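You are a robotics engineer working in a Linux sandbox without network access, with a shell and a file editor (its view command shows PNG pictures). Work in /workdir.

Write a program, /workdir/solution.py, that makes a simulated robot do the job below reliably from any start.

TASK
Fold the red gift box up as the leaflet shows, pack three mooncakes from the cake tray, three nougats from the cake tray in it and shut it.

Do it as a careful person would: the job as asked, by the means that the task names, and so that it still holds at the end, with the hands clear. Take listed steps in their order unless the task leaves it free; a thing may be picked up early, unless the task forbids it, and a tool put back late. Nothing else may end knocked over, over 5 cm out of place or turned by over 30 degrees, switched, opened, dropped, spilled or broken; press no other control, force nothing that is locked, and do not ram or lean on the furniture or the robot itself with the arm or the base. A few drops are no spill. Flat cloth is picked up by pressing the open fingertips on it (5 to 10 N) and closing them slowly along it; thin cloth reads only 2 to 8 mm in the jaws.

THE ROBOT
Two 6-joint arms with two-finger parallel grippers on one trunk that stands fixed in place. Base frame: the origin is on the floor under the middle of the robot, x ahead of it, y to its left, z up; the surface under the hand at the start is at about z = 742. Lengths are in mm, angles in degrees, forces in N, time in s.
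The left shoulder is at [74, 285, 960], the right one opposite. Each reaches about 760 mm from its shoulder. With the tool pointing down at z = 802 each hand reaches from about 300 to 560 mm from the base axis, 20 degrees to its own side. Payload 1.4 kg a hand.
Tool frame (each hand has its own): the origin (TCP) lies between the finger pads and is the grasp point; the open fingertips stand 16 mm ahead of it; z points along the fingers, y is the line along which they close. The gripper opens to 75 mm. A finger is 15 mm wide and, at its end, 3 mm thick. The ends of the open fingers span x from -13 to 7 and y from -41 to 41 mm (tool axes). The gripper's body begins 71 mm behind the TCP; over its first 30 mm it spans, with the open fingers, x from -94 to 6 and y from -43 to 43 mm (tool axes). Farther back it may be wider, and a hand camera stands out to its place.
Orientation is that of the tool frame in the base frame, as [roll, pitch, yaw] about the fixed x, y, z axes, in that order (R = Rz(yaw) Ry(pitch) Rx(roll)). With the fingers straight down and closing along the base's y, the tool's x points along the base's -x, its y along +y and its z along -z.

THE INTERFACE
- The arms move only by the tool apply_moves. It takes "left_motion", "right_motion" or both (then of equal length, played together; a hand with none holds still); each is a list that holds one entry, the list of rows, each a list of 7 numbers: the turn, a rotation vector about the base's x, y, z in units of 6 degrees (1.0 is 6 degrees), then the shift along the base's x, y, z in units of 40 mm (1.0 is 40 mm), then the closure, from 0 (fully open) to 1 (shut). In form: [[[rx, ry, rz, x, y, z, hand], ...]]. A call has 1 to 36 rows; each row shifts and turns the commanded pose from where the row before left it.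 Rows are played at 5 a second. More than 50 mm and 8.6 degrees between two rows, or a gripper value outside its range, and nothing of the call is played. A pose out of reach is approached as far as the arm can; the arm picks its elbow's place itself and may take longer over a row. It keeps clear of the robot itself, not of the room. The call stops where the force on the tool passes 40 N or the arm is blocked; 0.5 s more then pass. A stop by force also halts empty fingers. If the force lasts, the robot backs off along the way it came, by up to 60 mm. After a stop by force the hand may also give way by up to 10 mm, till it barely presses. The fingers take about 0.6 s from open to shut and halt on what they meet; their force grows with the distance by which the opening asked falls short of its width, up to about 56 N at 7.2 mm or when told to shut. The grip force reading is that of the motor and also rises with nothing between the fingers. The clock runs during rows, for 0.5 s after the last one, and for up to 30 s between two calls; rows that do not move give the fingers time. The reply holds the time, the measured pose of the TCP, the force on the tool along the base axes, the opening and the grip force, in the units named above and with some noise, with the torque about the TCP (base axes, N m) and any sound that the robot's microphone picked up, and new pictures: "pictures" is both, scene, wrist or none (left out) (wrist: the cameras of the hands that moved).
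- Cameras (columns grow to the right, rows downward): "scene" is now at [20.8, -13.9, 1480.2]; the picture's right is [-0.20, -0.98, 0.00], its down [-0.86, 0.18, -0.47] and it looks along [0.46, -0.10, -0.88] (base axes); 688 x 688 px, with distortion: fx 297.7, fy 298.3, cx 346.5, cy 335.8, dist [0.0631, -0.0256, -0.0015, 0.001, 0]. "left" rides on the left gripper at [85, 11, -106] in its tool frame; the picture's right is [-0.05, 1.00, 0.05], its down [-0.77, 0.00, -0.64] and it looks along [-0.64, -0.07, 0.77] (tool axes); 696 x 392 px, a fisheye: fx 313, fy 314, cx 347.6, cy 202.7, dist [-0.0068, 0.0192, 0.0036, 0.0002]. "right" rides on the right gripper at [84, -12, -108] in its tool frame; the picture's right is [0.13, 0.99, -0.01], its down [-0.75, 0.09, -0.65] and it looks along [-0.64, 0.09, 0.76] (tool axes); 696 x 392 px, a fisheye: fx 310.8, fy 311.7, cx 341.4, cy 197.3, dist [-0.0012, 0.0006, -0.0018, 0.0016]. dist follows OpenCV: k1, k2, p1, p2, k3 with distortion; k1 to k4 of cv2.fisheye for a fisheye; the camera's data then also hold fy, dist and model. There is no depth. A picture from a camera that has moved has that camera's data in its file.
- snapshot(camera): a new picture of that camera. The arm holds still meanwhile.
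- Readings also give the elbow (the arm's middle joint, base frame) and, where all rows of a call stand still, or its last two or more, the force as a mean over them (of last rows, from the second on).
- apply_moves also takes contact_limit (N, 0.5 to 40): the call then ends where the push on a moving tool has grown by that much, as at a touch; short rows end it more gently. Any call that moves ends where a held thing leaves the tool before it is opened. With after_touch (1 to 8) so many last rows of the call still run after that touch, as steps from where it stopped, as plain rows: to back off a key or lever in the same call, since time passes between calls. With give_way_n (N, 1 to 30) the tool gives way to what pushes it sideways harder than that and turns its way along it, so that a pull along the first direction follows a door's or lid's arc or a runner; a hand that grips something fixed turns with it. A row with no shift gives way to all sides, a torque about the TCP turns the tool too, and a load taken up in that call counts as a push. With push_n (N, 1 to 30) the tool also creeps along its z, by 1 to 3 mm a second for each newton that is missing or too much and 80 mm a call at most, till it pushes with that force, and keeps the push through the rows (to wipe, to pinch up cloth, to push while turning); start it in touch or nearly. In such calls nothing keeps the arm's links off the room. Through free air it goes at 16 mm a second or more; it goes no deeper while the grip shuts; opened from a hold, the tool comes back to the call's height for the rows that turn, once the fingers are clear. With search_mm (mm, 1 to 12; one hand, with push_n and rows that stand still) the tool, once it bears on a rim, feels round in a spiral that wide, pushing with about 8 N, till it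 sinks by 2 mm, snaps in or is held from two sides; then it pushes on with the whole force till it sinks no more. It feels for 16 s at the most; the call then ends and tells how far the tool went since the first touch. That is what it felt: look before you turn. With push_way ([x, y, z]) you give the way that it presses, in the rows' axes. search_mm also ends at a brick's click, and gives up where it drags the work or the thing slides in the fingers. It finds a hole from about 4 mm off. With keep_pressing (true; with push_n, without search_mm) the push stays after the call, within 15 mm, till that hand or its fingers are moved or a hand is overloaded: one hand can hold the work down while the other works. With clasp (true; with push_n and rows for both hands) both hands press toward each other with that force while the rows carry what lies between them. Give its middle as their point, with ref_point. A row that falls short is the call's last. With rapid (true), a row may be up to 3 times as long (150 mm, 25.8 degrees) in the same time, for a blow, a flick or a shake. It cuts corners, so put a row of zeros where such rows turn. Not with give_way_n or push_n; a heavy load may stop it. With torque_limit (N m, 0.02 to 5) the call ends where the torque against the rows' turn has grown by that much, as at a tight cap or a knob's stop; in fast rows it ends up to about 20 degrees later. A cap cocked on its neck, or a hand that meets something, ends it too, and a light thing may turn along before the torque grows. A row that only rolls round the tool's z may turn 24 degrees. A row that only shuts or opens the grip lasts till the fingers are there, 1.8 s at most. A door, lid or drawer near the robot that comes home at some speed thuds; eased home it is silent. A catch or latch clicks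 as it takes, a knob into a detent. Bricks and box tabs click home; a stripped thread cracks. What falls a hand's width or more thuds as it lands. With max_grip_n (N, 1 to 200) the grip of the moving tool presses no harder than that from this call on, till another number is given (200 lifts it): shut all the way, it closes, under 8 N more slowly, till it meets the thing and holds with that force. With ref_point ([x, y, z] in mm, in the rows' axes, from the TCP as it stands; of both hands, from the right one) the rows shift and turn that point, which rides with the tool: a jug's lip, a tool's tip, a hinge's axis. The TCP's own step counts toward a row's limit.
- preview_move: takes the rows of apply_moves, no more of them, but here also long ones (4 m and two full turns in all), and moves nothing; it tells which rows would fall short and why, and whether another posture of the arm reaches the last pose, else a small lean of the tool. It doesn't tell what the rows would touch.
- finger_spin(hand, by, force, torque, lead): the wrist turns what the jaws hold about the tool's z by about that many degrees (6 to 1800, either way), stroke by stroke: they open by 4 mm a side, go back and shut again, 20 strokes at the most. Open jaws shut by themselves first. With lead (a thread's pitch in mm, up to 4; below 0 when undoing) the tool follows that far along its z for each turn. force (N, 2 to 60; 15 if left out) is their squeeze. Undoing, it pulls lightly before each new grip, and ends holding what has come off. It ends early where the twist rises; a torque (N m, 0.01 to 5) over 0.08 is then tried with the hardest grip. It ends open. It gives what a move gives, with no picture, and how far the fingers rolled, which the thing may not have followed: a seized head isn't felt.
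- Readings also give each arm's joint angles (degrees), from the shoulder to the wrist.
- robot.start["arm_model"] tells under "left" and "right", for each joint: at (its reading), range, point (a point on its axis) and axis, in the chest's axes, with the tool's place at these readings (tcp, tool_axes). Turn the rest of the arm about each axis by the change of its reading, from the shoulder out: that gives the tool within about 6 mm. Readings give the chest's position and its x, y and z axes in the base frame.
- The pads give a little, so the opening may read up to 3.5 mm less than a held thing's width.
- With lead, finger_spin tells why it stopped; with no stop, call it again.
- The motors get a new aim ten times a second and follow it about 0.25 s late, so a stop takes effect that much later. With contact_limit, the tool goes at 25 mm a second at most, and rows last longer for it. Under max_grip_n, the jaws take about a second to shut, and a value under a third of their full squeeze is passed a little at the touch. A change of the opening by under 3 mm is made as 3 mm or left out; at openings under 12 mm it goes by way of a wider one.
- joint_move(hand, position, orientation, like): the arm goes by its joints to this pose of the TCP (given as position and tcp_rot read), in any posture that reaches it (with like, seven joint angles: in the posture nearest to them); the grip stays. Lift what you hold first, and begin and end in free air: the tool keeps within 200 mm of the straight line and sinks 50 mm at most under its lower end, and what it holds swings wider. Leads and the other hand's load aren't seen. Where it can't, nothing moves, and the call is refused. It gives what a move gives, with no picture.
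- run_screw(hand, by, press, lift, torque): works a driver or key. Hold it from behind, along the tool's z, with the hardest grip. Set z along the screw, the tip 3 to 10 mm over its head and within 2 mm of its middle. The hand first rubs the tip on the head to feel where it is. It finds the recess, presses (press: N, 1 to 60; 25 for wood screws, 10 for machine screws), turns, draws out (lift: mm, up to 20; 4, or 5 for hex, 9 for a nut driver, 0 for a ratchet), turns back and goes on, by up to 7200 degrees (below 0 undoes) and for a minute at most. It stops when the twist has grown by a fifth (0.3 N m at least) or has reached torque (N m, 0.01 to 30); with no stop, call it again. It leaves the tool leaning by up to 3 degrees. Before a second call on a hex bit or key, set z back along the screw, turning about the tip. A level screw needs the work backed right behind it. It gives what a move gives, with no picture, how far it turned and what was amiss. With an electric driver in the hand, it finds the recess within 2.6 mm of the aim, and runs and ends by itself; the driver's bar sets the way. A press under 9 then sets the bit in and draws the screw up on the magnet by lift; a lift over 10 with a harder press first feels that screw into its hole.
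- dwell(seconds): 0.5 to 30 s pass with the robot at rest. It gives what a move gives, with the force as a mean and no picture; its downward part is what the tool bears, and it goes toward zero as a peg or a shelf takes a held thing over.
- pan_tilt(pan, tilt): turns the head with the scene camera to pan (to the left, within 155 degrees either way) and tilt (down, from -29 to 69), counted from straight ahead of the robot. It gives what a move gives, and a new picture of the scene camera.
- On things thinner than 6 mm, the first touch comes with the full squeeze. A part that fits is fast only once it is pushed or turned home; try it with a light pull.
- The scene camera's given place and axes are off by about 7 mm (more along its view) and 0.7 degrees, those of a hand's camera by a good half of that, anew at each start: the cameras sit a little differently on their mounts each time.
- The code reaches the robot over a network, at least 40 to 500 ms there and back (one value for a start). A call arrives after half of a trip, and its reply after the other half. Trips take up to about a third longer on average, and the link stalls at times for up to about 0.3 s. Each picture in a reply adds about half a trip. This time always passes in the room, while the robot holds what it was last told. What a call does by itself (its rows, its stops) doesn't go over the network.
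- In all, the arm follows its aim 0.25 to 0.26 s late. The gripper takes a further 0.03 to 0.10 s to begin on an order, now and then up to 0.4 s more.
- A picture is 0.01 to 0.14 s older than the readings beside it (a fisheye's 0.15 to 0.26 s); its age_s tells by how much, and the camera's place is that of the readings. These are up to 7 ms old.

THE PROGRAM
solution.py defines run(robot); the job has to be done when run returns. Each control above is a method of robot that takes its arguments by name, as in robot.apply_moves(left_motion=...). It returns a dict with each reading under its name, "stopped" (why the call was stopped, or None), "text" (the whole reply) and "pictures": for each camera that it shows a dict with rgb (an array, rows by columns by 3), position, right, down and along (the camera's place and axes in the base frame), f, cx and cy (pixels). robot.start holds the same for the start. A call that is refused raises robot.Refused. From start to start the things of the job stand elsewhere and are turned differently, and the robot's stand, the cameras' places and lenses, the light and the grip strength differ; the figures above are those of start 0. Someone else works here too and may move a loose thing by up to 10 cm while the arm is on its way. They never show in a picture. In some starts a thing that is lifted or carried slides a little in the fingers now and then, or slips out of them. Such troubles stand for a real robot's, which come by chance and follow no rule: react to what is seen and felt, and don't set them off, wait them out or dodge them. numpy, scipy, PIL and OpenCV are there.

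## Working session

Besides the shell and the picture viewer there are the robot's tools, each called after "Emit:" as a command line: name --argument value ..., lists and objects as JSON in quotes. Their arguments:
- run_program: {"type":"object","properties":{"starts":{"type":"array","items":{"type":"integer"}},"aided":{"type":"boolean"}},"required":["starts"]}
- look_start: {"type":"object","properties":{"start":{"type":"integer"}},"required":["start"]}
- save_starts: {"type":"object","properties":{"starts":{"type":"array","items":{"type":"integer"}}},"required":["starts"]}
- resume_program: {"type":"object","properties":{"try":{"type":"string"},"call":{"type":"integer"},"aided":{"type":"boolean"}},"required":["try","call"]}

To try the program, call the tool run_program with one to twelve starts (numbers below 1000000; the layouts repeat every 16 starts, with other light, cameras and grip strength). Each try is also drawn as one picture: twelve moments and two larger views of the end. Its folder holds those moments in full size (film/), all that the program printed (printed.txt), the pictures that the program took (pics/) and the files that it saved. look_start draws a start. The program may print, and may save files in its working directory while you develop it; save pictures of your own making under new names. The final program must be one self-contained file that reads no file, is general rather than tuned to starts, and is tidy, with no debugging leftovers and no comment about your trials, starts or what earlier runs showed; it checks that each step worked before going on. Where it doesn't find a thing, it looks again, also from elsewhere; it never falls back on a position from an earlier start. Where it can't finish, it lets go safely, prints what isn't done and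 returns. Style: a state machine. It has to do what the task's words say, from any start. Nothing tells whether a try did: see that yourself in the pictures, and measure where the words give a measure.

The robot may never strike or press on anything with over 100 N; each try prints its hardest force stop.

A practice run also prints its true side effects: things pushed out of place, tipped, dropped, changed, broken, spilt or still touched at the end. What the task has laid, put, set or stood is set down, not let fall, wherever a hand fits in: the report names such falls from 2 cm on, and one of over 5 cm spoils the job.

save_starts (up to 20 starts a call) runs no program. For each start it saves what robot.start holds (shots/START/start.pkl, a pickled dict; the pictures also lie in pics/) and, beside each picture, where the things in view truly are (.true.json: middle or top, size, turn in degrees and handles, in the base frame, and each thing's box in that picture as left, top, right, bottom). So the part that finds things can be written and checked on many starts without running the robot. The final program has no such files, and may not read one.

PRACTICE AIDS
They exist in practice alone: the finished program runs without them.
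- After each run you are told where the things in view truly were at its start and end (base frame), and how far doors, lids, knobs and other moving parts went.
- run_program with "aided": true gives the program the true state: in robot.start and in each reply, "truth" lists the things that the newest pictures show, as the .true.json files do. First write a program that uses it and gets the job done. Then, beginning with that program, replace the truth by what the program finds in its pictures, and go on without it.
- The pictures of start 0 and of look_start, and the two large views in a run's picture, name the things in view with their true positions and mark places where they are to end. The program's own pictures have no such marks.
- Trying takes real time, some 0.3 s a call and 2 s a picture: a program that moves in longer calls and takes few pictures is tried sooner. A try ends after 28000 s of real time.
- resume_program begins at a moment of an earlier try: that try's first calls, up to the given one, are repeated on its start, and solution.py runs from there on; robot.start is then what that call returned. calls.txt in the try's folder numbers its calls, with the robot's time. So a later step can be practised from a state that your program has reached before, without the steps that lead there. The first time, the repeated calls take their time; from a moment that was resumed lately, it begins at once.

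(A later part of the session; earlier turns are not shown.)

```bash
cd /workdir && cat src/g_job.py
```

```text
# ---------------------------------------------------------------- the job

SIDES = [name for name in FOLDS if name.endswith("side")]
EARS = sorted((name for name in FOLDS if name.endswith("ear")), key=lambda name: "front" in name)
LID_PANELS = {"left lid wing": (157, 82), "right lid wing": (157, 82), "lid flap": (141, 70)}  # the bend, and the least to stay
PER_KIND = 3
CAKE_GRIP = 4
GRIP_HEIGHT = 5


def any_angle(name):
    return [{name: angle} for angle in range(0, 97, 3)]


LATCHED = dict.fromkeys(front(0, 0), 90)
FRONTS = [LATCHED] + [front(wall, knee) for wall in (0, 4, *range(10, 67, 7)) for knee in (*range(0, 50, 5), *range(50, 130, 15))]
LIDS = [{"back wall": wall, "lid": lid} for wall in range(0, 91, 8) for lid in range(0, 91, 6) if lid < wall + 40]


class Job(Worker):
    """The states of the job. Each first checks whether its aim is met, works on it if not, and names the next state."""

    def __init__(self, robot):
        super().__init__(robot)
        self.state = self.interrupted = "find box"
        self.visits, self.setbacks = Counter(), 0
        self.carried = self.source = None
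        self.settled = None  # the loose cakes that are known to lie flat and free

    def find_box(self):
        if self.belief.update([self.overview(self.visits[self.state], (0, 90, 180, 270))]) < 0.5:
            self.belief.loosen(20)
            raise Trouble("the flat box is not in sight")
        self.calibrate()
        return "find tray"

    def find_tray(self):
        view = self.overview(self.visits[self.state])
        self.see_tray(view)
        self.table = find_table(view, np.array([self.supply, self.belief.box[:3, 3]]))
        self.clutter = find_clutter(view, self.level, np.r_[card_balls(self.belief.poses()), cake_balls(self.cakes)])
        return "clear tray"

    def clear_tray(self):
        place = parking(self.tray, self.cakes, self.belief.box, self.server, self.room_for_tray)
        if length(place - self.supply) < 25 or self.visits[self.state] > 3:
            return "raise sides"
        self.see_tray(self.view_from_above(self.supply))
        self.drag_tray(place)
        return "clear tray"

    def raise_sides(self):
        names = [name for name in SIDES if self.belief.angles[name] < 68]
        if not names:
            return "tuck ears"
        self.bend(Crease(self.belief.angles, names[0]), 140)
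        self.survey(names[0], any_angle(names[0]))
        return "raise sides"

    def tuck_ears(self, target=138):
        names = [name for name in EARS if self.belief.angles[name] < 72]
        if not names:
            return "raise front"
        name = names[0]
        rotation, _ = self.team_up(tucking(self.belief.angles, name, target))
        crease, start = Crease(self.belief.angles, name), self.belief.angles[name]
        self.stroke([on_ear(crease, rotation, start, 9)], 15)
        for angles in np.linspace(start, target, 15).reshape(3, -1):
            self.stroke([on_ear(crease, rotation, angle) for angle in angles], 12)
        self.belief.expect_fold(name, SET * target + 4)
        self.arms.wait(6)
        self.stroke([raised(on_ear(crease, rotation, target - 25, 1), height) for height in (0, 45)]
                    + [raised(on_side(crease, rotation, 28), height) for height in (35, 0)], 15)
        self.stroke([on_side(crease, rotation, 0)])
        self.stroke([raised(on_side(crease, rotation, 16), height) for height in (0, 35)], 15)
        self.lift(self.holder)
        self.survey(name, any_angle(name))
        return "tuck ears"

    def raise_front(self):
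        angles = self.belief.angles
        if angles["front wall"] > 40:
            return "roll front"
        self.bend(Front(angles), 162, rolling({**angles, **front(*ROLL[0][:2])}))
        self.survey("front wall", FRONTS)
        return "raise front"

    def roll_front(self):
        arms, angles = self.arms, self.belief.angles
        wall, knee = roll_start(angles)
        if wall > 80 and ("click" in arms.heard or self.visits[self.state] > 4):
            return "crease lid"
        place, _ = self.team_up(rolling(angles))
        self.stroke([on_front(*place, wall, knee, 62, room=20)], 15)
        for stage in (stage for stage in ROLL if sum(stage[:2]) >= wall + knee):
            self.stroke([on_front(*place, *stage)], 10)
            for _ in range(20):  # the ears slowly give way under the inner wall
                if arms.force(self.actor)[2] > 22:
                    arms.wait(3)
        for name in [*SIDES, *EARS[2:], *LATCHED]:
            self.belief.expect_fold(name, 89, 2)
        self.press_tabs(place)
        end = self.at_rest(self.actor)._replace(opening=30)
        self.stroke([end, end, raised(end, 60)], 20, max_grip_n=200)
        self.lift(self.holder)
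        self.survey("front wall", FRONTS)
        return "roll front"

    def press_tabs(self, place):
        """A pinch brings the tabs over their slots; then the ridge is pressed down, and slowly gives way until they click."""
        arms, hand, pitch = self.arms, self.actor, -21
        arms.heard = ""
        for grip in (8, 16, 30, 50):
            self.stroke([astride(*place, -12)] * 4, 10, max_grip_n=grip)
            if grip > 8:
                arms.wait(4)
            if arms.width(hand) < 12.5 - 0.04 * grip:
                break
        self.stroke([astride(*place, pitch)] * 3, 10, max_grip_n=min(grip, 10))
        for attempt in range(28):
            force = length(arms.force(hand))
            if force < 33 and pitch > -40:
                pitch -= 1 if force < 27 else 0.5
                self.stroke([astride(*place, pitch)], 10, max_grip_n=min(grip, 10 if attempt < 18 else 4))
            if force > 27:
                arms.wait(2)
            if "click" in arms.heard or arms.width(hand) > 16:
                return

    def crease_lid(self):
        """The wings and the flap are creased while the table still backs the lid."""
        names = [name for name, (_, least) in LID_PANELS.items() if self.belief.angles[name] < least]
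        if not names:
            return "raise back"
        self.bend(Crease(self.belief.angles, names[0]), LID_PANELS[names[0]][0])
        self.survey(names[0], any_angle(names[0]))
        return "crease lid"

    def raise_back(self):
        angles = self.belief.angles
        if angles["back wall"] > 16:
            return "find cakes"
        grip, _ = self.team_up(hoisting(angles), packing(self.belief.box, self.server), shutting({**angles, "back wall": 27}))
        self.stroke([on_wing(*grip, angles["back wall"], 40)])
        self.move(10, 5, dict(max_grip_n=15), **{self.actor: [on_wing(*grip, angles["back wall"], 0)]})
        for angle in range(10, 71, 15):
            self.stroke([on_wing(*grip, angle, 0, 1)])
        self.belief.expect_fold("back wall", 27)
        self.arms.wait(6)
        self.stroke([on_wing(*grip, 55, 0, 0.5), on_wing(*grip, 34, 0)])
        end = on_wing(*grip, 34, 40)
        self.move(10, 3, dict(max_grip_n=200), **{self.actor: [end]})
        self.stroke([Goal(shifted(end.pose, (0, -25, 50)))], 20)
        self.lift(self.holder)
        self.survey("back wall", LIDS)
        return "raise back"

    def missing(self):
        return [kind for kind in KINDS if sum(cake.kind == kind for cake in self.packed) < PER_KIND]

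    def wanted(self):
        return [cake for cake in self.cakes if cake.kind in self.missing()]

    def strays(self):
        return [cake for cake in self.wanted() if all(length(cake.foot - known.foot) > 30 for known in self.settled)]

    def find_cakes(self):
        self.make_room(packing(self.belief.box, self.server), shutting(self.belief.angles))
        self.see_tray(self.overview(self.visits[self.state]))
        for point in (self.supply, *(self.belief.box[:3, 3] + ahead * X for ahead in (0, 130, -80))):
            if not self.wanted():
                self.see_cakes(self.view_from_above(point))
        if not self.wanted():
            raise Trouble("no more cakes are in sight")
        return "take cake"

    def settle_cake(self):
        """A cake may stand on edge, lean or lie cramped; then a fingertip on its top draws it to where there is room."""
        arms, hand, stray = self.arms, self.server, self.strays()[0]
        upright = fit_cake(self.hide_packed(self.view_from_above(stray.foot)), stray._replace(size=CAKE_SIZE), 20, 5, 90)
        others = [cake for cake in self.cakes if cake is not stray]
        around = np.r_[self.room_for_hand.obstacles, rim_balls(self.tray), cake_balls(others),
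                       balls_at(apply(self.belief.box, cake_balls(self.packed)[:, :3]), 8)]

        def room(shift):
            balls = cake_balls([stray._replace(foot=upright.foot + shift)])
            inward = length(upright.foot - self.supply) - length(upright.foot + shift - self.supply)
            return min(gap(balls, around), inset(self.table, balls[:, :3]).min(), 20) + 0.12 * inward

        press = self.choose(Work(Ways(probes(upright.foot), hands=[hand])), np.eye(4), self.room_for_hand)[hand].goals[0]
        self.serve(raised(press, 25).pose)
        arms.move(10, 6, **{hand: [Goal(raised(press, 25).pose, 0)]})
        shifts = 40 * heading(upright.yaw + np.arange(90, 450, 45))
        cramped = room(0) < min(max(map(room, shifts)) - 10, 6)
        height = arms.feel(42 if cramped else 26, **{hand: press}).get(hand)
        if height is None:
            self.settled = [*self.settled, stray]
        else:
            shift = max(shifts[::4] if height > -12 else shifts, key=room)
            arms.move(4, 2, **{hand: [press._replace(pose=shifted(press.pose, share * shift + height * Z)) for share in (0, 1.2)]})
            self.cakes = [*others, stray._replace(foot=upright.foot + shift)]
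        self.lift(hand)
        return "take cake"

    def take_cake(self):
        arms, hand = self.arms, self.server
        if not self.missing():
            return "shut lid"
        if self.wanted():
            self.see_cakes(self.view_from_above(np.mean([cake.foot for cake in self.wanted()], 0)))
        if not self.wanted():
            return "find cakes"
        self.settled = self.cakes if self.settled is None else self.settled
        if self.strays():
            return "settle cake"
        self.settled = []
        grips = Ways(cake_grips(self.cakes, self.missing(), self.tray, self.belief.box, hand), hands=[hand])
        cake, yaw = self.choose(Work(grips), np.eye(4), self.room_for_hand)[hand].choice
        self.settled = self.cakes = [known for known in self.cakes if known is not cake]
        self.serve(at_cake(cake.foot, yaw, 50, OPEN).pose)
        view = self.look(hand)
        view.clear[:] = 1  # the open fingers hide nothing of the cake, so what is dark around it is shadow
        seen = fit_cake(self.hide_packed(view), cake._replace(size=CAKE_SIZE), 30, spill=1.2)
        if seen.match < 0.4 or abs(wrapped(seen.yaw - yaw, 90)) > 20:
            return "find cakes"
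        at = partial(at_cake, seen.foot, yaw + wrapped(seen.yaw - yaw, 90))
        arms.move(15, 1, **{hand: [at(30, seen.size + 15)]})
        height = arms.touch(**{hand: at(3, None)})[hand] + 1.5 + GRIP_HEIGHT
        arms.move(10, 6, dict(max_grip_n=CAKE_GRIP), **{hand: [at(height, None), at(height, None), at(height, 0)]})
        if abs(arms.width(hand) - CAKE_SIZE) > 9:
            arms.move(10, 3, **{hand: [at(height, seen.size + 15)]})
            raise Trouble("the fingers did not close on the cake")
        self.carried, self.source = seen._replace(size=arms.width(hand) + 1), at(height, 0)
        arms.move(12, **{hand: [at(height + 32, 0)]})
        return "place cake"

    def place_cake(self):
        arms, hand, cake = self.arms, self.server, self.carried
        if not arms.carries(hand):
            return "find cakes"
        ahead = np.sign(self.belief.box[0, 0]) * X
        place = cell(cake.kind, (1 - sum(known.kind == cake.kind for known in self.packed)) * (cake.size + 3) * ahead[0])
        self.serve(self.belief.box @ at_cake(place, bearing(ahead), 70, 0).pose)
        view, = self.glance(hand)
        held = fit_cake(self.belief.place(view), cake._replace(foot=arms.tip(hand) - GRIP_HEIGHT * Z), 12, 0.5)
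        if not arms.carries(hand):
            raise Trouble("the cake has slipped out")
        offset = (held.foot - arms.tip(hand)) @ self.belief.box[:3, 0] * X * (held.match > 0.1)
        self.move(10, 1, **{hand: [at_cake(place - offset - back * ahead, bearing(ahead), GRIP_HEIGHT + height, 0)
                                   for back, height in ((6, 55), (6, 12), (6, 4), (0, 3), (0, 0.5))]})
        end = self.at_rest(hand)._replace(opening=arms.width(hand) + 8)
        self.move(8, 3, **{hand: [end]})
        self.move(15, **{hand: [raised(end, 70)]})
        seen = fit_cake(self.hide_packed(self.look(hand)), cake._replace(foot=apply(self.belief.box, place)), 6, 0.5)
        if seen.match < 0.15:
            return "find cakes"
        self.packed.append(seen._replace(foot=place, yaw=0))
        return "take cake"

    def shut_lid(self):
        angles = self.belief.angles
        if is_shut(angles):
            return "clear box"
        place, guide = self.team_up(shutting(angles))
        guides = [on_ridge(*guide, *stage) for stage in GUIDE]
        self.stroke([on_lid(*place, angles["back wall"], angles["lid"], *stage) for stage in ((0, 12), (40, 8), (40,))], 15)
        for stage in SWING:
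            self.stroke([on_lid(*place, *stage)], 15)
            self.check_lid_runs()
        self.arms.wait(4)
        self.move(6, 1, **{self.holder: [self.at_rest(self.holder), *guides[1:4]]})
        for stage in TUCK:
            self.move(8, **{self.actor: [on_lid(*place, *stage)]})
            self.check_lid_runs()
        self.move(10, **{self.holder: guides[4:]})
        for stage in (*SEAT, *((*SEAT[-1], 0, down) for down in (2, 5, 10))):
            self.move(8, 3, **{self.actor: [on_lid(*place, *stage)]})
        self.arms.wait(6)
        self.move(10, **{self.actor: [on_lid(*place, *SEAT[-1], room) for room in (1, 30)]})
        self.arms.wait(3)
        for name in LIDS[0]:
            self.belief.expect_fold(name, 88)
        self.belief.find_folds([self.look("scene")], LIDS)
        self.survey("floor", LIDS)
        return "shut lid"

    def check_lid_runs(self):
        if self.arms.force(self.actor)[2] > 18:
            raise Trouble("the lid has caught on something")

    def clear_box(self):
        """Push the box out of the way by which the tray goes back; where the hands cannot, the tray nudges it aside."""
        if self.home is None:
            return "check lid"
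        self.see_tray(self.overview(self.visits[self.state]))
        lane = np.concatenate([rim_balls(self.tray)[::2] + np.r_[share * (self.home[:3, 3] - self.supply), 0]
                               for share in np.linspace(0, 1, 8)])
        card = card_balls(self.belief.poses())
        if gap(card, lane) > 12 or self.visits[self.state] > 4:
            return "return tray"
        box, options = self.belief.box, []
        for normal, distance in product((X, Y, -X, -Y), range(20, 361, 20)):
            target = box @ frame(origin=distance * normal)
            moved = card + np.r_[(target - box)[:3, 3], 0]
            if inset(self.table, moved[:, :3]).min() > -20 and gap(moved, lane) > gap(card, lane):
                options.append((0.1 * distance + 5 * max(30 - gap(moved, lane), 0), target))
        for _, target in sorted(options, key=lambda option: option[0]):
            if self.can_slide(box, target):
                self.slide(target, LIDS)
                return "shut lid"
        return "return tray"

    def return_tray(self):
        self.see_tray(self.view_from_above(self.supply))
        spin = wrapped(bearing(self.home[:, 0]) - bearing(self.tray.pose[:, 0]), 180)
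        if length(self.home[:3, 3] - self.supply) < 25 and abs(spin) < 15:
            return "check lid"
        self.drag_tray(self.home[:3, 3], spin)
        return "return tray"

    def check_lid(self):
        self.survey("floor", LIDS)
        return "done" if is_shut(self.belief.angles) else "shut lid"

    def recover(self):
        """After a trouble: let go, look at the box afresh, and take up the state that was interrupted."""
        self.let_go()
        if self.setbacks > 1:
            for hand, pose in AWAY.items():
                with suppress(self.robot.Refused):
                    if self.arms.tip(hand)[2] < self.headroom - 20:
                        self.arms.escape(hand, within_reach(hand, shifted(self.arms.pose(hand), 100 * Z)))
                    self.arms.escape(hand, within_reach(hand, pose))
        if len(self.belief.mount) == len(HANDS):
            doubtful = {"raise sides": map(any_angle, SIDES), "tuck ears": map(any_angle, EARS), "raise front": [FRONTS],
                        "roll front": [FRONTS], "crease lid": map(any_angle, LID_PANELS),
                        "raise back": [LIDS], "shut lid": [LIDS], "clear box": [LIDS]}
            self.survey("floor", *doubtful.get(self.interrupted, []))
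        if self.interrupted in ("clear tray", "return tray"):
            self.see_tray(self.overview(self.visits[self.state]))
        return "place cake" if any(map(self.arms.carries, HANDS)) else self.interrupted

    def step(self):
        """Run the present state once."""
        self.visits[self.state] += 1
        if self.visits[self.state] > STATES[self.state].visits:
            self.state = "stuck"
            return
        if self.state != "recover":
            self.interrupted = self.state
        try:
            self.state, self.setbacks = STATES[self.state].act(self), 0
        except (Trouble, self.robot.Refused) as trouble:
            print(f"{self.state}: {trouble}")
            self.state, self.setbacks = "recover", self.setbacks + 1

    def finish(self):
        """Put back a cake that is still carried, take the hands away, and say what is left undone."""
        try:
            for hand in filter(self.arms.carries, HANDS):
                self.arms.travel(self.headroom, **{hand: raised(self.source, 30)})
                self.arms.move(10, 3, **{hand: [self.source, self.source._replace(opening=self.carried.size + 12)]})
            self.go(max(self.headroom, 900), **AWAY)
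        except (Trouble, self.robot.Refused) as trouble:
            print(f"finish: {trouble}")
        if self.state != "done":
            print("Not done:", ", ".join(list(STATES)[list(STATES).index(self.interrupted):-1]))


State = namedtuple("State", "act visits")
STATES = {
    "find box": State(Job.find_box, 4),
    "find tray": State(Job.find_tray, 4),
    "clear tray": State(Job.clear_tray, 5),
    "raise sides": State(Job.raise_sides, 12),
    "tuck ears": State(Job.tuck_ears, 10),
    "raise front": State(Job.raise_front, 9),
    "roll front": State(Job.roll_front, 7),
    "crease lid": State(Job.crease_lid, 16),
    "raise back": State(Job.raise_back, 5),
    "find cakes": State(Job.find_cakes, 9),
    "settle cake": State(Job.settle_cake, 16),
    "take cake": State(Job.take_cake, 34),
    "place cake": State(Job.place_cake, 16),
    "shut lid": State(Job.shut_lid, 9),
    "clear box": State(Job.clear_box, 9),
    "return tray": State(Job.return_tray, 9),
    "check lid": State(Job.check_lid, 4),
    "recover": State(Job.recover, 20),
}


def run(robot):
    job = Job(robot)
    while job.state in STATES:
        job.step()
    job.finish()
```

```bash
cd /workdir && cat src/f_worker.py
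```

```text
# ---------------------------------------------------------------- working at the table

AWAY = {hand: frame(attitude(75 * side, 15), (130, 620 * side, 1000)) for hand, side in HANDS.items()}
WORKPLACE = np.array([405, 0])  # where both hands reach best
PLACES = list(product(range(320, 500, 20), range(-150, 271, 30), (-15, 0, 15)))  # x, y and turn


class Worker:
    """Keeps track of what is on the table, moves it about, and teams the hands up on the box."""

    def __init__(self, robot):
        self.robot, self.belief, self.random = robot, Belief(), np.random.default_rng(0)
        self.arms = Arms(robot, self.belief)
        self.table = self.tray = self.actor = self.holder = self.hold = None
        self.clutter, self.cakes, self.packed = NOTHING, [], []
        self.home = None  # where the tray stood before it was moved
        self.tried = []  # the poses at which work began; what has to be done again is done another way

    @property
    def level(self):
        return self.belief.box[2, 3] - CARD / 2

    @property
    def headroom(self):
        return self.level + standing(self.belief.angles)[:, 2].max(initial=40) + 25

    @property
    def room(self):
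        return Room(self.table, np.r_[self.clutter, rim_balls(self.tray, 18), cake_balls(self.cakes)], self.tried)

    @property
    def room_for_tray(self):
        return Room(self.table, np.r_[self.clutter, card_balls(self.belief.poses())], self.tried)

    @property
    def room_for_hand(self):
        card = card_balls(self.belief.poses())
        return Room(self.table, np.r_[self.clutter, card[card[:, 2] > self.level + 10]], self.tried)

    @property
    def supply(self):
        """Where the tray is expected."""
        return self.tray.pose[:3, 3] if self.tray else np.median([cake.foot for cake in self.cakes], 0)

    @property
    def server(self):
        """The hand on the tray's side of the box."""
        return "left" if self.tray.pose[1, 3] > self.belief.box[1, 3] else "right"

    def go(self, height, **poses):
        """Take hands over a height to these poses; they open unless they carry a cake."""
        self.arms.travel(height, **{hand: Goal(within_reach(hand, pose), 0 if self.arms.carries(hand) else OPEN)
                                    for hand, pose in poses.items()})

    def serve(self, pose):
        """Take the serving hand to a pose, as low as the card beneath its way allows; the other hand keeps away."""
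        hand, card = self.server, card_balls(self.belief.poses())
        if length(self.arms.tip(other(hand)) - AWAY[other(hand)][:3, 3]) > 50:
            self.go(self.headroom, **{other(hand): AWAY[other(hand)]})
        track = balls_at(np.linspace(self.arms.tip(hand), pose[:3, 3], 12), 75)
        beneath = gap((card * (1, 1, 0, 1))[:, None], track * (1, 1, 0, 1)) < 0
        self.go(card[beneath, 2].max(initial=self.level + 30) + 20, **{hand: pose})

    def look(self, camera):
        return self.belief.place(self.arms.view(camera))

    def overview(self, attempt, turns=(0,)):
        """A picture of the whole table; each attempt turns the head another way."""
        self.go(max(self.headroom, 900), **AWAY)
        self.robot.pan_tilt(pan=(20, 0, -20)[attempt % 3], tilt=62)
        view = self.look("scene")
        self.belief.locate(view, turns)
        return view

    def calibrate(self):
        """Learn the errors of the arms from looks at the flat box in different postures."""
        for hand in HANDS:
            foot = np.r_[FOOT[hand][:2], self.level]
            for reach, spin, height in ((380, 0, 190), (480, -70, 110), (480, 70, 110), (500, 0, 70)):
                line = np.maximum(self.belief.box[:3, 3] - foot, (380, -999, 0))
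                place = foot + min(length(line), reach) * unit(line) - 60 * heading(bearing(line) + spin) + height * Z
                self.go(0, **{**AWAY, hand: frame(attitude(bearing(line) + spin), place)})
                view, scene = self.arms.view(hand), self.look("scene")
                if hand in self.belief.mount or self.belief.find_mount(view):
                    self.belief.locate(scene)
                    self.belief.update([view, scene])
            if hand not in self.belief.mount:
                raise Trouble("a hand's camera does not show its fingertips")

    def survey(self, name="floor", *choices):
        """Look where the box is, from beside one of its panels, and which of each choice of states it is in."""
        belief = self.belief
        x, y, _ = apply(belief.poses()[name], PANELS[name].corners.mean(0))
        x, z = max(x - 90, 290), max(self.level + 160, self.headroom)
        self.go(self.headroom, **{hand: frame(attitude(-25 * side, 10), (x, side * np.clip(side * y + 160, -60, 520), z))
                                  for hand, side in HANDS.items()})
        if not belief.explain([self.look("scene"), *map(self.look, HANDS)], 5, choices):
            belief.loosen(20)
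            raise Trouble("the box does not look as expected")

    def glance(self, *hands):
        """Check with the hands' cameras that the box is where it was, and learn how the hands stand to it."""
        views, belief = list(map(self.look, hands)), self.belief
        before = belief.mean.copy(), belief.covariance.copy()
        belief.loosen(2)
        if belief.update(views) < 0.5:
            belief.mean, belief.covariance = before
            raise Trouble("the box is not where it was")
        return views

    def hide_packed(self, view):
        """Disregard the packed cakes in a picture, and expect no cake to show through a wall."""
        poses = self.belief.poses()
        outside = [name for name, pose in poses.items() if (view.pose - pose)[:3, 3] @ pose[:3, 2] < 0]
        view.clear *= 1 - view.cover(poses, outside)
        for cake in self.packed:
            view.hide(apply(self.belief.box, cake.foot + 1.04 * cake.size * CAKE_SHAPE * WRAPPER_PLACE))
        return view

    def see_cakes(self, view):
        """Note and tell the loose cakes that a picture shows; those that it cannot show are taken to be where they were."""
        packed = [apply(self.belief.box, cake.foot) for cake in self.packed]
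        hidden = [cake for cake in self.cakes if sample(view.clear, view.project(cake_balls([cake])[:, :3])).mean() < 0.8]
        shown, self.cakes = find_cakes(self.hide_packed(view), self.level + TRAY_FLOOR), []
        for cake in shown + hidden:
            if all(length(cake.foot - foot) > 36 for foot in packed + [known.foot for known in self.cakes]):
                self.cakes.append(cake)
        self.cakes = [cake for cake in self.cakes if length(cake.foot - [self.supply, self.belief.box[:3, 3]]).min() < 240
                      and (not self.table or inset(self.table, cake.foot) > -60)]
        return shown

    def see_tray(self, view):
        """Find the tray and its cakes in a picture, where it is expected or else farther off."""
        shown = self.see_cakes(view)
        if not self.tray and not self.cakes:
            raise Trouble("no cakes are in sight")
        known, distant = self.tray or Tray(np.eye(4), TRAY_SIZE, 0), view.camera == "scene"

        def search(spread, turns, offset=0):
            middle = np.r_[self.supply[:2], self.level] + offset
            tray, merit = fit_tray(view, known._replace(pose=frame(known.pose[:3, :3], middle)),
                                   [cake for cake in shown if length(cake.foot - middle) < 130], spread, turns)
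            return {merit - 0.001 * spread: tray}

        fits = {**search(40, [0]), **search(110 if self.tray else 50, (-8, 8, *range(-80, 90, 20)))}
        if distant and max(fits) < 0.28:
            for offset in 220 * heading(np.arange(0, 360, 45)):
                fits.update(search(110, (-8, 8), offset))
        tray = fits[max(fits)]
        if tray.match < (0.28 if distant else 0.42):
            raise Trouble("the tray is not in sight")
        self.tray = tray._replace(size=known.size) if distant and self.tray else tray

    def view_from_above(self, point):
        aim = azimuth(self.server, point)
        self.serve(frame(attitude(aim), np.r_[point[:2], self.level + 150] - 100 * heading(aim)))
        return self.look(self.server)

    def move(self, step, settle=0, options=(), **paths):
        """Move hands through goals of the box frame."""
        self.arms.move(step, settle, options, **{hand: [placed(self.belief.box, goal) for goal in goals]
                                                 for hand, goals in paths.items()})

    def touch(self, **goals):
        return self.arms.touch(**{hand: placed(self.belief.box, goal) for hand, goal in goals.items()})

    def at_rest(self, hand):
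        """The goal, in the box frame, at which a hand stays where it is without pushing."""
        return Goal(np.linalg.inv(self.belief.box) @ self.arms.pose(hand))

    def lift(self, *hands):
        self.move(10, **{hand: [raised(self.at_rest(hand), height) for height in (0, 20)] for hand in hands})

    def choose(self, work, origin, room):
        ways = plan(work, origin, room).ways
        if not ways:
            raise Trouble("the hands have no room for this")
        self.tried += [origin @ way.goals[0].pose for way in ways.values()][:1]
        return ways

    def hover(self, ways):
        """Bring the hands over their first goals for a last look; a hand that has none goes out of the way."""
        goals = {hand: Goal(pose, OPEN) for hand, pose in AWAY.items()}
        for hand, (_, _, (goal, *_)) in ways.items():
            goals[hand] = placed(self.belief.box, raised(Goal(goal.pose, goal.opening), max(70 - goal.pose[2, 3], 15)))
        self.arms.travel(self.headroom, **goals)
        self.glance(*ways)

    def fits(self, start, end):
        """Whether the box has room to slide straight from one pose to another, and stands safely there."""
        card = apply(blend(start, end, np.linspace(0, 1, 6)), card_balls(panel_poses(np.eye(4), self.belief.angles))[:, :3])
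        shadow = balls_at(card * (1, 1, 0) + self.level * Z, np.maximum(card[..., 2] - self.level - 45, 16))  # wider if tall
        gaps = np.array([gap(balls_at(card, CARD), self.clutter), gap(shadow, rim_balls(self.tray))])
        return all(gaps.min(1) > np.minimum(gaps[:, 0] - 2, 8)) and inset(self.table, apply(end, [(0, 0, 0), (0, 150, 0)])).min() > 70

    def sliding(self, start, end):
        return sliding(self.belief.angles, np.linalg.inv(start) @ end, cake_balls(self.packed))

    def can_slide(self, start, end, bound=999):
        return np.allclose(start, end) or self.fits(start, end) and plan(self.sliding(start, end), start, self.room, bound).ways

    def best_place(self, works, places):
        """The pose that best suits these pieces of work, counting the effort of sliding the box to it; None if none does."""
        box, room = self.belief.box, self.room
        targets, askew = [(0, box)], wrapped(bearing(box[:, 0]), 180)
        for x, y, spin in {(x, y, spin * (abs(spin) > 6)) for x, y, yaw in places for spin in (0, yaw - askew)}:
            target = frame(turn(Z, spin) @ box[:3, :3], (x, y, box[2, 3]))
            effort = 20 + 0.08 * length(apply(target, (0, 30, 0))[:2] - WORKPLACE) + 15 * bool(spin) + 0.2 * abs(spin)
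            targets.append((effort, target))
        best, choice = 330, None
        for cost, target in sorted(targets, key=lambda option: option[0]):
            if cost > best - 3:
                break
            halt = frame(box[:3, :3], target[:3, 3])  # it may only be possible to turn it once it is there
            detour = length((halt - box)[:3, 3]) > 25 and self.fits(halt, target)
            if not (detour or target is box or self.fits(box, target)):
                continue
            for work, most in zip(works, (999, 80, 80)):  # what comes later can be done elsewhere
                cost += plan(work, target, room, min(best - cost, most)).cost if cost < best - 1 else 0
            if cost < best - 3 and self.can_slide(box, target):
                best, choice = cost, target
            elif cost < best - 18 and detour and self.can_slide(box, halt) and self.can_slide(halt, target, 45):
                best, choice = cost + 15, halt
        return choice

    def slide(self, target, *choices):
        ways = self.choose(self.sliding(self.belief.box, target), self.belief.box, self.room)
        self.hover(ways)
        self.move(20, **{hand: [raised(way.goals[0], 18)._replace(force=0 * Z)] for hand, way in ways.items()})
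        paths, heights = {}, self.touch(**{hand: way.goals[1] for hand, way in ways.items()})
        for hand, way in ways.items():
            pull = 3 * unit(way.goals[-1].pose[:3, 3] - way.goals[0].pose[:3, 3])
            paths[hand] = [raised(goal, heights[hand])._replace(force=goal.force + pull * (number > 0))
                           for number, goal in enumerate(way.goals[1:])]
        self.move(12, **paths)
        lags = {hand: (path[-1].pose - self.at_rest(hand).pose)[:3, 3] * (1, 1, 0) for hand, path in paths.items()}
        self.move(12, **{hand: [path[-1]._replace(pose=shifted(path[-1].pose, lags[hand]))] for hand, path in paths.items()})
        self.lift(*ways)
        self.belief.expect_box(target, 10)
        self.survey("floor", *choices)

    def make_room(self, *works):
        """Slide the box until it stands well for these pieces of work."""
        for _ in range(3):
            target = self.best_place(works, PLACES)
            if target is None:
                target = self.best_place(works, self.random.uniform((300, -150, -25), (490, 180, 30), (2000, 3)))
            if target is None or np.allclose(target, self.belief.box):
                break
            self.slide(target)

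    def team_up(self, work, *later):
        """Hold the box down with one hand and bring the other over the start of its stroke; tell what they chose."""
        self.make_room(work, *later)
        ways = self.choose(work, self.belief.box, self.room)
        self.hover(ways)
        self.actor, self.holder = ways
        press = ways[self.holder].goals[0]
        self.hold = raised(press, self.touch(**{self.holder: press})[self.holder])
        self.move(5, **{self.holder: [self.hold]})
        return [way.choice for way in ways.values()]

    def stroke(self, goals, step=8, **options):
        """Move the working hand while the holding hand takes up its push."""
        braces = [self.hold._replace(force=self.hold.force - goal.force * (0.55, 0.55, 0)) for goal in goals]
        try:
            self.move(step, 0, options, **{self.actor: goals, self.holder: braces})
        except Trouble as trouble:
            if "held thing" not in str(trouble):  # card that gives way between the fingers is reported so
                raise

    def prise(self, crease, hook):
        """Lift a flat panel by friction on its cut edge until it stays ajar. A light first bite leaves more edge for the second."""
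        for effort in (0.68, 1):
            height = self.touch(**{self.actor: beside_panel(crease, hook)})[self.actor]
            self.stroke([raised(prising(crease, hook, angle, effort), height)
                         for angle in np.r_[0, 0, 0, 0:6:1.5, 7:22:3.5, np.linspace(25, crease.AJAR, 6)]], 45)
            self.arms.wait(4)
            self.stroke([on_panel(crease, hook, crease.AJAR - 6, 0, 0), beside_panel(crease, hook, 14, 25)], 20)

    def bend(self, crease, target, *later):
        """Bend a panel up from the table to an angle, and keep it there for its crease to set."""
        hook, _ = self.team_up(creasing(self.belief.angles, crease, target), *later)
        start = sum(self.belief.angles[name] for name in crease.state(0))
        if start < 16:
            self.prise(crease, hook)
            start = 10
        self.stroke([beside_panel(crease, hook, 10, start, 8)], 10)
        goals = [on_panel(crease, hook, angle, 9) for angle in np.linspace(start + 2, target, 13)]
        self.stroke(goals, 12)
        for name, angle in crease.state(target).items():
            self.belief.expect_fold(name, SET * angle)
        self.arms.wait(8)
        back = [on_panel(crease, hook, angle, 9, 0) for angle in np.linspace(target - 10, SET * target - 10, 6)]
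        self.stroke(back + [raised(back[-1], 25)], 12)
        self.lift(self.holder)

    def drag_tray(self, place, spin=0):
        """Pinch the tray's rim and draw it over the table to a place, turning it by an angle."""
        arms, hand, tray = self.arms, self.server, self.tray
        shift = (place - tray.pose[:3, 3]) * (1, 1, 0)
        ways = self.choose(Work(Ways(rim_grips(tray, shift, spin), cake_balls(self.cakes), [hand])), np.eye(4), self.room_for_hand)
        self.go(self.headroom, **{hand: raised(ways[hand].goals[0], 90).pose})
        self.see_tray(self.look(hand))
        if length(self.tray.pose[:3, 3] - tray.pose[:3, 3]) > 35:
            self.tray = tray
            raise Trouble("the tray is not where it was")
        self.home = tray.pose if self.home is None else self.home
        grip = on_rim(self.tray, *ways[hand].choice)
        arms.move(25, 1, **{hand: [raised(grip, 30)]})
        pose = raised(grip, arms.touch(**{hand: grip})[hand] + 1.5).pose
        arms.move(10, 5, dict(max_grip_n=25), **{hand: [Goal(pose), Goal(pose, 0)]})
        steps = tray_motion(tray, shift, spin)
        for last, step in zip(steps, steps[1:]):
            if not 1.5 < arms.width(hand) < 9:
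                raise Trouble("the fingers do not hold the tray's rim")
            arms.move(12, **{hand: [Goal(shifted(step @ pose, 2 * Z), 0, 1.5 * unit(shift))]})
            moved = step @ np.linalg.inv(last)
            self.tray = self.tray._replace(pose=moved @ self.tray.pose)
            self.cakes = [cake._replace(foot=apply(moved, cake.foot)) for cake in self.cakes]
        end = arms.pose(hand)
        arms.move(10, 3, dict(max_grip_n=200), **{hand: [Goal(end), Goal(end, 22)]})
        self.lift(hand)
        self.see_tray(self.view_from_above(self.supply))

    def let_go(self):
        """Ease off, open the fingers a little unless they carry a cake, and lift them away from the robot."""
        arms = self.arms
        for shift in ((0, 0, 0), (0, 0, 15), (12, 0, 15)):
            goals = {hand: [Goal(shifted(arms.pose(hand), shift), max(arms.opening[hand], 22))]
                     for hand in HANDS if not arms.carries(hand)}
            try:
                arms.move(12, 1, dict(max_grip_n=200), **goals)
            except Trouble:
                arms.command = arms.read_both()
                arms.part()
```

```bash
cd /workdir && cat src/e_ways.py; cat dev/g.sh
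```

```text
# ---------------------------------------------------------------- what the hands do, in the box frame

HOLD, DRAG = 16, 12
SLIP = 1.15  # fingertips that drag the card go this much farther than it does
SET = 0.595  # the share of a bend that a crease keeps
FLOOR_SPOTS = list(product(range(-76, 77, 38), range(-62, 63, 31)))
LID_SPOTS = list(product(range(-76, 77, 38), range(152, 250, 24)))
LEANS = [(0, np.eye(3))] + [(lean, turn(heading(toward), lean)) for lean in (14, 26) for toward in range(0, 360, 45)]
ROWS = {"mooncake": 38, "nougat": -27}
FRONT_ROOM, LID_ROOM = 225, 340  # what the work needs beside the robot's middle, at each end of the box
Hook = namedtuple("Hook", "along side pitch lean opening")

# Stages of rolling the front: the angles of the front wall and of the knee above it, the opening, the push inward and down.
ROLL = ((54, 32, 62), (72, 45, 62, 3, 1), (82, 56, 62, 3, 2), (90, 66, 62, 2.5, 3), (91, 80, 62, 1, 4), (90, 90, 62, 0, 5),
        (90, 104, 60, 0, 5), (90, 112, 56, 0, 5), (90, 120, 48, 0, 5), (90, 128, 40, 0, 5), (90, 136, 35, 0, 5),
        (90, 146, 30, 0, 4), (90, 158, 23, 0, 2), (90, 170, 16, 0, 1))
# Stages of shutting: the angles of the back wall and of the lid, and how far from its end the lid is pushed.
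SWING = ((55, 8, 42), (72, 12, 42), (88, 14, 40), (90, 28, 36), (90, 42, 34), (90, 56, 33))
TUCK = ((90, 64, 32), (90, 70, 31), (90, 76, 30), (90, 81, 29))
SEAT = ((90, 86, 28), (90, 90, 27))
# The way (y, z, load) of the fingers that hold the front wall down and then guide the lid's flap in behind it.
GUIDE = ((-81, 55.5, 12), (-81, 60), (-70, 58), (-72, 49), (-78, 60), (-100, 100))


def presses(spots, obstacles, load=HOLD, motions=(np.eye(4),), cost=lambda spot: 0):
    """The ways to press shut fingertips on one of these spots of the card, and to take it through motions."""
    stances = [(lean, frame(tilt @ attitude(yaw))) for lean, tilt in LEANS for yaw in range(0, 360, 45)]
    tracks = [(spot, motions @ frame(origin=(*spot, CARD / 2))) for spot in spots]
    return Ways((Way(0.3 * lean + cost(spot), spot, [Goal(pose, 0, -load * Z) for pose in track @ stance])
                 for spot, track in tracks for lean, stance in stances), obstacles)


def holds(spots, angles, *states, **costs):
    """The ways to hold the card down while its creases pass through these states."""
    return presses(spots, np.unique(np.concatenate([standing({**angles, **state}) for state in ({}, *states)]), axis=0), **costs)


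def is_shut(angles):
    return angles["back wall"] + angles["lid"] > 173


def shoving(shift):
    """Pushing the shut box along one of its axes with one fingertip, while the other one keeps the lid down."""
    ahead, ways = unit(shift), []
    for (lean, opening), yaw, pitch in product(((26, 60), (40, 46)), (90, -90), (-20, 0, 20)):
        tilt = turn(np.cross(ahead, Z), lean)
        span = opening * tilt @ ahead
        start = frame(tilt @ attitude(bearing(ahead) + yaw, pitch), span / 2 - (abs(ahead) @ (96, 81, 0)) * ahead + (53 - span[2]) * Z)
        goals = [Goal(shifted(start, step), opening, -5 * Z) for step in (-20 * ahead, 0 * shift, shift / 2, shift)]
        ways.append(Way(0.2 * lean + 0.3 * abs(pitch), (lean, yaw, pitch), goals))
    return Work(Ways(ways))


def sliding(angles, motion, contents):
    """Dragging the card over the table: with one fingertip, or with two far apart to turn it."""
    def cost(spot):  # a fingertip that creeps into a crease runs along it
        ends = spot[1] + np.add.outer((0, 0.2 * motion[1, 3]), (-12, 12))
        return 0.3 * abs(motion[0, 3]) * any(ends.min() < PANELS[name].hinge[1] < ends.max() for name in ("back wall", "lid"))

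    if is_shut(angles):
        return shoving(motion[:3, 3])
    drags = partial(presses, obstacles=np.r_[standing(angles), contents], load=DRAG,
                    motions=blend(np.eye(4), motion, SLIP * np.array([0, 0, 0.33, 0.67, 1])))
    if abs(bearing(motion[:, 0])) < 1:
        return Work(drags([(0, 66), (0, 40)] + [(0, 113)] * int(angles["back wall"] < 10), cost=cost))
    return Work(drags(list(product((-60, 0, 60), (190, 250)))), drags(list(product((-50, 0, 50), (-55, 0)))))


def on_panel(crease, hook, angle, overlap=0.0, effort=1.0):
    """The goal of open fingers whose outer pad raises a panel by its cut edge, and then pushes it over."""
    lean = np.interp(angle, (40, 70, 90, 135), (hook.lean, 0, 0, 18))
    opening = np.interp(angle, (45, 100), (hook.opening, 25))
    edge = crease.edge(angle) + hook.along * crease.axis - CARD / 2 * crease.onward(angle)
    point = edge - overlap * crease.radial(max(angle, 90 - lean)) + opening / 2 * crease.onward(90 - lean)
    force = crease.push(angle, crease.depth - 8) - np.interp(angle, (15, 35, 65), (6, 4, 0)) * crease.radial(angle)
    rotation = turn(crease.axis, -lean) @ attitude(bearing(crease.axis * hook.side), hook.pitch)
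    return Goal(frame(rotation, point), opening, effort * force)


def prising(crease, hook, angle, effort=1.0):
    """The goal of a pad that presses on a cut edge hard enough to lift it by friction."""
    thrust, down = effort * crease.thrust * np.interp(angle, (2, 12, 40, 62), (0.6, 1, 1, 0.6)), np.interp(angle, (0, 2), (4, 0))
    force = crease.push(angle, crease.depth) - thrust * crease.radial(angle) - down * Z
    return on_panel(crease, hook, angle)._replace(force=force)


def beside_panel(crease, hook, room=5.0, angle=0.0, overlap=0.0):
    goal = on_panel(crease, hook, angle, overlap, 0)
    return goal._replace(pose=shifted(goal.pose, room * crease.flat))


def creasing(angles, crease, target):
    """Bending a panel whose crease lies on the table."""
    ways = []
    for along, side, pitch, jaws in product(crease.places, (1, -1), (-6, 2, 9), ((10, 40), (6, 72))):
        hook = Hook(along, side, pitch, *jaws)
        goals = [beside_panel(crease, hook), prising(crease, hook, 40), beside_panel(crease, hook, 14, 25)]
        goals += [on_panel(crease, hook, angle, 9) for angle in np.linspace(55, target, 3)]
        ways.append(Way(0.1 * abs(along) + hook.lean + 2 * abs(pitch - 2), hook, goals))
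    spots = LID_SPOTS if carried_by("lid", crease.name) else FLOOR_SPOTS
    farthest = (spots @ crease.flat[:2]).min()

    def weakness(spot):
        return 1.5 * max(farthest + crease.LEVER - spot @ crease.flat[:2], 0)

    return Work(Ways(ways), holds(spots, angles, crease.state(90), crease.state(target), cost=weakness))


def peg(rotation, point, force):
    """The goal of shut fingers whose flanks push at a point."""
    return Goal(frame(rotation, point) @ frame(origin=(5, 0, 16)), 0, force)


def on_ear(crease, rotation, angle, room=0):
    """The goal of shut fingers that turn an ear in; they first push on its end, which does not tip the side over."""
    radius, behind, thrust = (np.interp(angle, (0, 20, 45, 90, 135), table)
                              for table in ((65, 64, 60, 42, 42), (0, 2, 6, 7, 11), (2, 4, 2.5, 0, 0)))
    point = (crease.middle + 14 * crease.axis * np.sign(crease.axis[2]) + radius * crease.radial(angle)
             - behind * crease.onward(angle) + room * crease.flat)
    return peg(rotation, point, (crease.push(angle, radius) - thrust * crease.radial(angle)) * (room == 0))


def on_side(ear, rotation, room):
    """The goal of shut fingers that push the side with this ear upright."""
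    signs = np.sign(ear.middle)
    return peg(rotation, signs * (113 + room, 62, 50), -2 * signs * X * (room == 0))


def tucking(angles, name, target):
    """Turning an ear in and righting its side."""
    crease, ways = Crease(angles, name), []
    for (lean, tilt), slant in product(LEANS, (60, 85, 240, 265)):
        rotation = tilt @ attitude(bearing(crease.radial(slant)))
        goals = [on_ear(crease, rotation, angles[name], 9), *(on_ear(crease, rotation, angle) for angle in (20, 70, target)),
                 on_side(crease, rotation, 28)]
        ways.append(Way(0.5 * lean + 40 * max(rotation[2, 0], 0), rotation, goals))
    return Work(Ways(ways), holds(FLOOR_SPOTS, angles, {name: 90}, {name: target}))


def on_front(crease, along, side, wall, knee, opening, inward=0.0, down=0.0, lean=0, room=0):
    """The goal of fingers that roll the front up: the inner one pushes the inner wall over, the outer one backs the wall."""
    angle = wall + knee
    point = crease.edge(angle, wall) + along * crease.axis - 14 * crease.radial(max(angle, 90)) - CARD / 2 * crease.onward(angle)
    point += (np.interp(angle, (90, 170, 200), (5, 3, 0)) + opening / 2 + room) * crease.flat
    rotation = turn(crease.axis, -lean) @ attitude(bearing(side * crease.axis))
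    return Goal(frame(rotation, point), opening, -inward * crease.flat - down * Z)


def astride(crease, along, side, pitch):
    """The goal of fingers that pinch the rolled front; as they pitch back, the hand itself comes down on the ridge."""
    point = crease.middle + along * crease.axis + np.interp(pitch, (-40, -24), (-7, 25)) * Z - 3.4 * crease.flat
    return Goal(frame(attitude(bearing(side * crease.axis), pitch), point), 0)


def roll_start(angles):
    """The angles of the front wall and of its knee at which the fingers come down on it."""
    return angles["front wall"], min(angles["wall top"] + angles["inner wall"], 190 - angles["front wall"])


def rolling(angles):
    """Rolling the inner wall over the ears and pressing its tabs home."""
    crease, ways = Front(angles), []
    start = *roll_start(angles), 62
    for offset, side in product((55, 75), (1, -1)):
        place = crease, -offset * side, side
        goals = [on_front(*place, *start, room=20), *(on_front(*place, *stage) for stage in ROLL[1::4]), astride(*place, -27)]
        ways.append(Way(0.2 * offset, place, goals))
    return Work(Ways(ways), holds(FLOOR_SPOTS, angles, {"front wall": 90, "wall top": 20, "inner wall": 70}))


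def on_wing(sign, roll, angle, opening, effort=0):
    """The goal of fingers that pinch a wing of the lid to bend the back wall up; they lean it inward, which keeps its crease."""
    wall = about(PANELS["back wall"].hinge, X, angle)
    rotation = turn(X, angle / 6) @ attitude(-90, 0, sign * roll)
    return Goal(frame(rotation, apply(wall, (sign * (95 - 0.38 * roll), 200, 22))), opening, effort * wall[:3, :3] @ (0, 1, 2.5))


def hoisting(angles):
    """Raising the back wall with the lid on it."""
    stages = (angles["back wall"], 40), (40, 0, 1), (70, 0, 1)
    ways = (Way(abs(grip[1] - 14), grip, [on_wing(*grip, *stage) for stage in stages]) for grip in product((1, -1), (9, 14, 20)))
    return Work(Ways(ways), holds(FLOOR_SPOTS, angles, {"back wall": 70}))


def on_lid(crease, along, spin, wall, lid, overlap, room=0, down=0):
    """The goal of shut fingers that push the lid over from behind."""
    angle = wall + lid
    end, slope = crease.middle + along * crease.axis + 53.3 * crease.radial(wall) + 163 * crease.radial(angle), max(angle, 64)
    lean, pitch = (np.interp(angle, (70, 180), ends) for ends in ((40, 28), (18, 0)))
    rotation = turn(crease.axis, -lean) @ attitude(bearing(crease.flat) + spin, pitch)
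    push = 1.5 * crease.onward(angle) + np.interp(angle, (60, 70, 120, 140), (0, 0.4, 0.4, 0)) * crease.radial(angle)
    point = end - overlap * crease.radial(slope) - (4.5 + room) * crease.onward(slope)
    return Goal(frame(rotation, point), 0, push * (room == 0) - down * Z)


def on_ridge(along, yaw, pitch, y, z, load=0):
    return Goal(frame(turn(X, 26) @ attitude(yaw, pitch), (along, y, z)), 0, -load * Z)


def shutting(angles):
    """Swinging the lid over while the other hand holds the front wall and guides the flap."""
    crease, start = Crease(angles, "back wall"), (angles["back wall"], angles["lid"], 0, 12)
    strokes = (Way(0.1 * abs(place[1]), place, [on_lid(*place, *stage) for stage in (start, TUCK[-1], *SWING[::2])])
               for place in product([crease], (-25, 0, 25), (-90, 90)))
    guides = (Way(0.1 * abs(place[0]) + 0.8 * abs(place[2]), place, [on_ridge(*place, *stage) for stage in GUIDE])
              for place in product((-40, 0, 40), (0, 180), (-12, 0, 12)))
    return Work(Ways(strokes), Ways(guides), spacing=2)


def at_cake(foot, yaw, height, opening):
    """Pitched like this, the slanted edges of the fingers stay clear of other cakes and of the walls."""
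    return Goal(frame(attitude(yaw, 18), foot + height * Z), opening)


def cell(kind, x):
    return np.array([x, ROWS[kind], CARD / 2])


def packing(box, hand):
    """Reaching all the places of the cakes."""
    goals = [at_cake(cell(kind, x), 180 * (box[0, 0] < 0), 70, 0) for kind in KINDS for x in (-55, 55)]
    return Work(Ways([Way(0, None, goals + [raised(goal, -62) for goal in goals])], hands=[hand]))


# ---------------------------------------------------------------- what a hand does at the tray

def on_rim(tray, number, yaw, pitch):
    point = RIM_PLACE[number] * tray.size - 3 * RIM_NORMAL[number] + (TRAY_FLOOR + 1) * Z
    return Goal(tray.pose @ frame(attitude(bearing(RIM_NORMAL[number]) + yaw, pitch), point), 34)


def tray_motion(tray, shift, spin):
    """The steps of a move of the tray, as transforms of the base frame."""
    return blend(tray.pose, shifted(tray.pose @ frame(turn(Z, spin)), shift), np.linspace(0, 1, 5)) @ np.linalg.inv(tray.pose)


def rim_grips(tray, shift, spin):
    """The ways to move the tray by its rim, away from the corners; it swings least when drawn in line with its middle."""
    steps = tray_motion(tray, shift, spin)[::2]
    for grip in product(np.flatnonzero(length(RIM_PLACE) < 0.6), (90, -90), (0, 15, 30)):
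        start = on_rim(tray, *grip)
        lever = start.pose[:3, 3] - tray.pose[:3, 3]
        cost = 0.3 * abs(np.cross(lever, unit(shift))[2]) + 10 * (lever @ shift < 0) + 0.3 * grip[2]
        yield Way(cost, grip, [start._replace(pose=pose) for pose in steps @ start.pose])


def parking(tray, cakes, box, hand, room):
    """The nearest place for the tray that leaves room for folding and keeps its cakes within reach."""
    middle, rim = tray.pose[:3, 3], rim_balls(tray)[::2]
    shifts = np.array(list(product(range(-200, 161, 10), range(0, 361, 10), [0]))) * (1, HANDS[hand], 1)
    points, needed = rim[:, :3] + shifts[:, None], LID_ROOM if box[1, 1] * HANDS[hand] > 0 else FRONT_ROOM
    costs = (0.3 * length(shifts) + np.maximum(needed - (HANDS[hand] * points[..., 1]).min(1), 0)
             + np.maximum(abs(length((middle + shifts - FOOT[hand])[:, :2]) - 380) - 50, 0))
    footing = np.minimum(inset(room.table, points).min(1) + 50, inset(room.table, cake_balls(cakes)[:, :3] + shifts[:, None]).min(1, initial=99))
    for number in np.argsort(costs):
        gaps = gap(balls_at(rim[:, :3] + np.linspace(0, shifts[number], 8)[:, None], 5), room.obstacles)
        if gaps.min() > min(gaps[0] - 4, 10) and footing[number] > 0:
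            return middle + shifts[number]
    return middle


def probes(foot):
    """The ways to come down on a cake with shut fingertips, however it lies."""
    return [Way(lean, None, [Goal(frame(tilt @ attitude(yaw), foot + height * Z), 0, -3 * Z) for height in (55, 25)])
            for (lean, tilt), yaw in product(LEANS, range(0, 360, 45))]


def cake_grips(cakes, kinds, tray, box, hand):
    """The ways to take a cake of these kinds, the cheaper the more room the fingers have; one astray in the box comes first."""
    for cake in (cake for cake in cakes if cake.kind in kinds):
        around = np.r_[rim_balls(tray), cake_balls([known for known in cakes if known is not cake])]
        for yaw in cake.yaw + np.arange(0, 360, 90):
            goals = [at_cake(cake.foot, yaw, height, cake.size + 15) for height in (2, 50)]
            room = gap(hand_balls(*goals[0][:2])[:2], around)
            cost = 2 * max(15 - room, 0) + 0.05 * abs(wrapped(yaw - azimuth(hand, cake.foot)))
            yield Way(cost + 100 * (length(cake.foot - box[:3, 3]) > 110), (cake, yaw), goals)

#!/bin/bash
# g.sh run start from to [width]
awk -v a=$3 -v b=$4 '/^#/{n=substr($1,2)+0} /^==/{match($0,/@[0-9]+/); n=substr($0,RSTART+1,RLENGTH-1)+0} n>=a&&n<=b' /workdir/runs/$(printf %03d $1)_start$2/log.txt | cut -c1-${5:-200}
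```

```bash
cd /workdir && grep -E '^==|^ *(TRUE|truth|survey|angles|  )' runs/103_start95/log.txt | head -5 | cut -c1-250; echo ...; grep -nE '^==' runs/103_start95/log.txt | sed -n '12,60p' | cut -c1-260
```

```text
   cal 0.99 (504,54,-35)e(-9,-2,0,0)
== find box @27 t=53 cpu=3
   tray (435,-347,-4)(204,259) 0.64 e(-10,-1) mmmnnn
== find tray @30 t=60 cpu=7
   gl 0.99
...
383:== roll front @559 t=1388 cpu=78
441:== roll front @720 t=1823 cpu=83
482:== roll front @811 t=2090 cpu=89
488:== recover @818 t=2097 cpu=90
517:== roll front @915 t=2405 cpu=94
523:== recover @922 t=2413 cpu=96
550:== roll front @1018 t=2724 cpu=100
556:== recover @1025 t=2733 cpu=101
634:== roll front @1207 t=3236 cpu=108
638:== end @1208 t=3243 cpu=108
```

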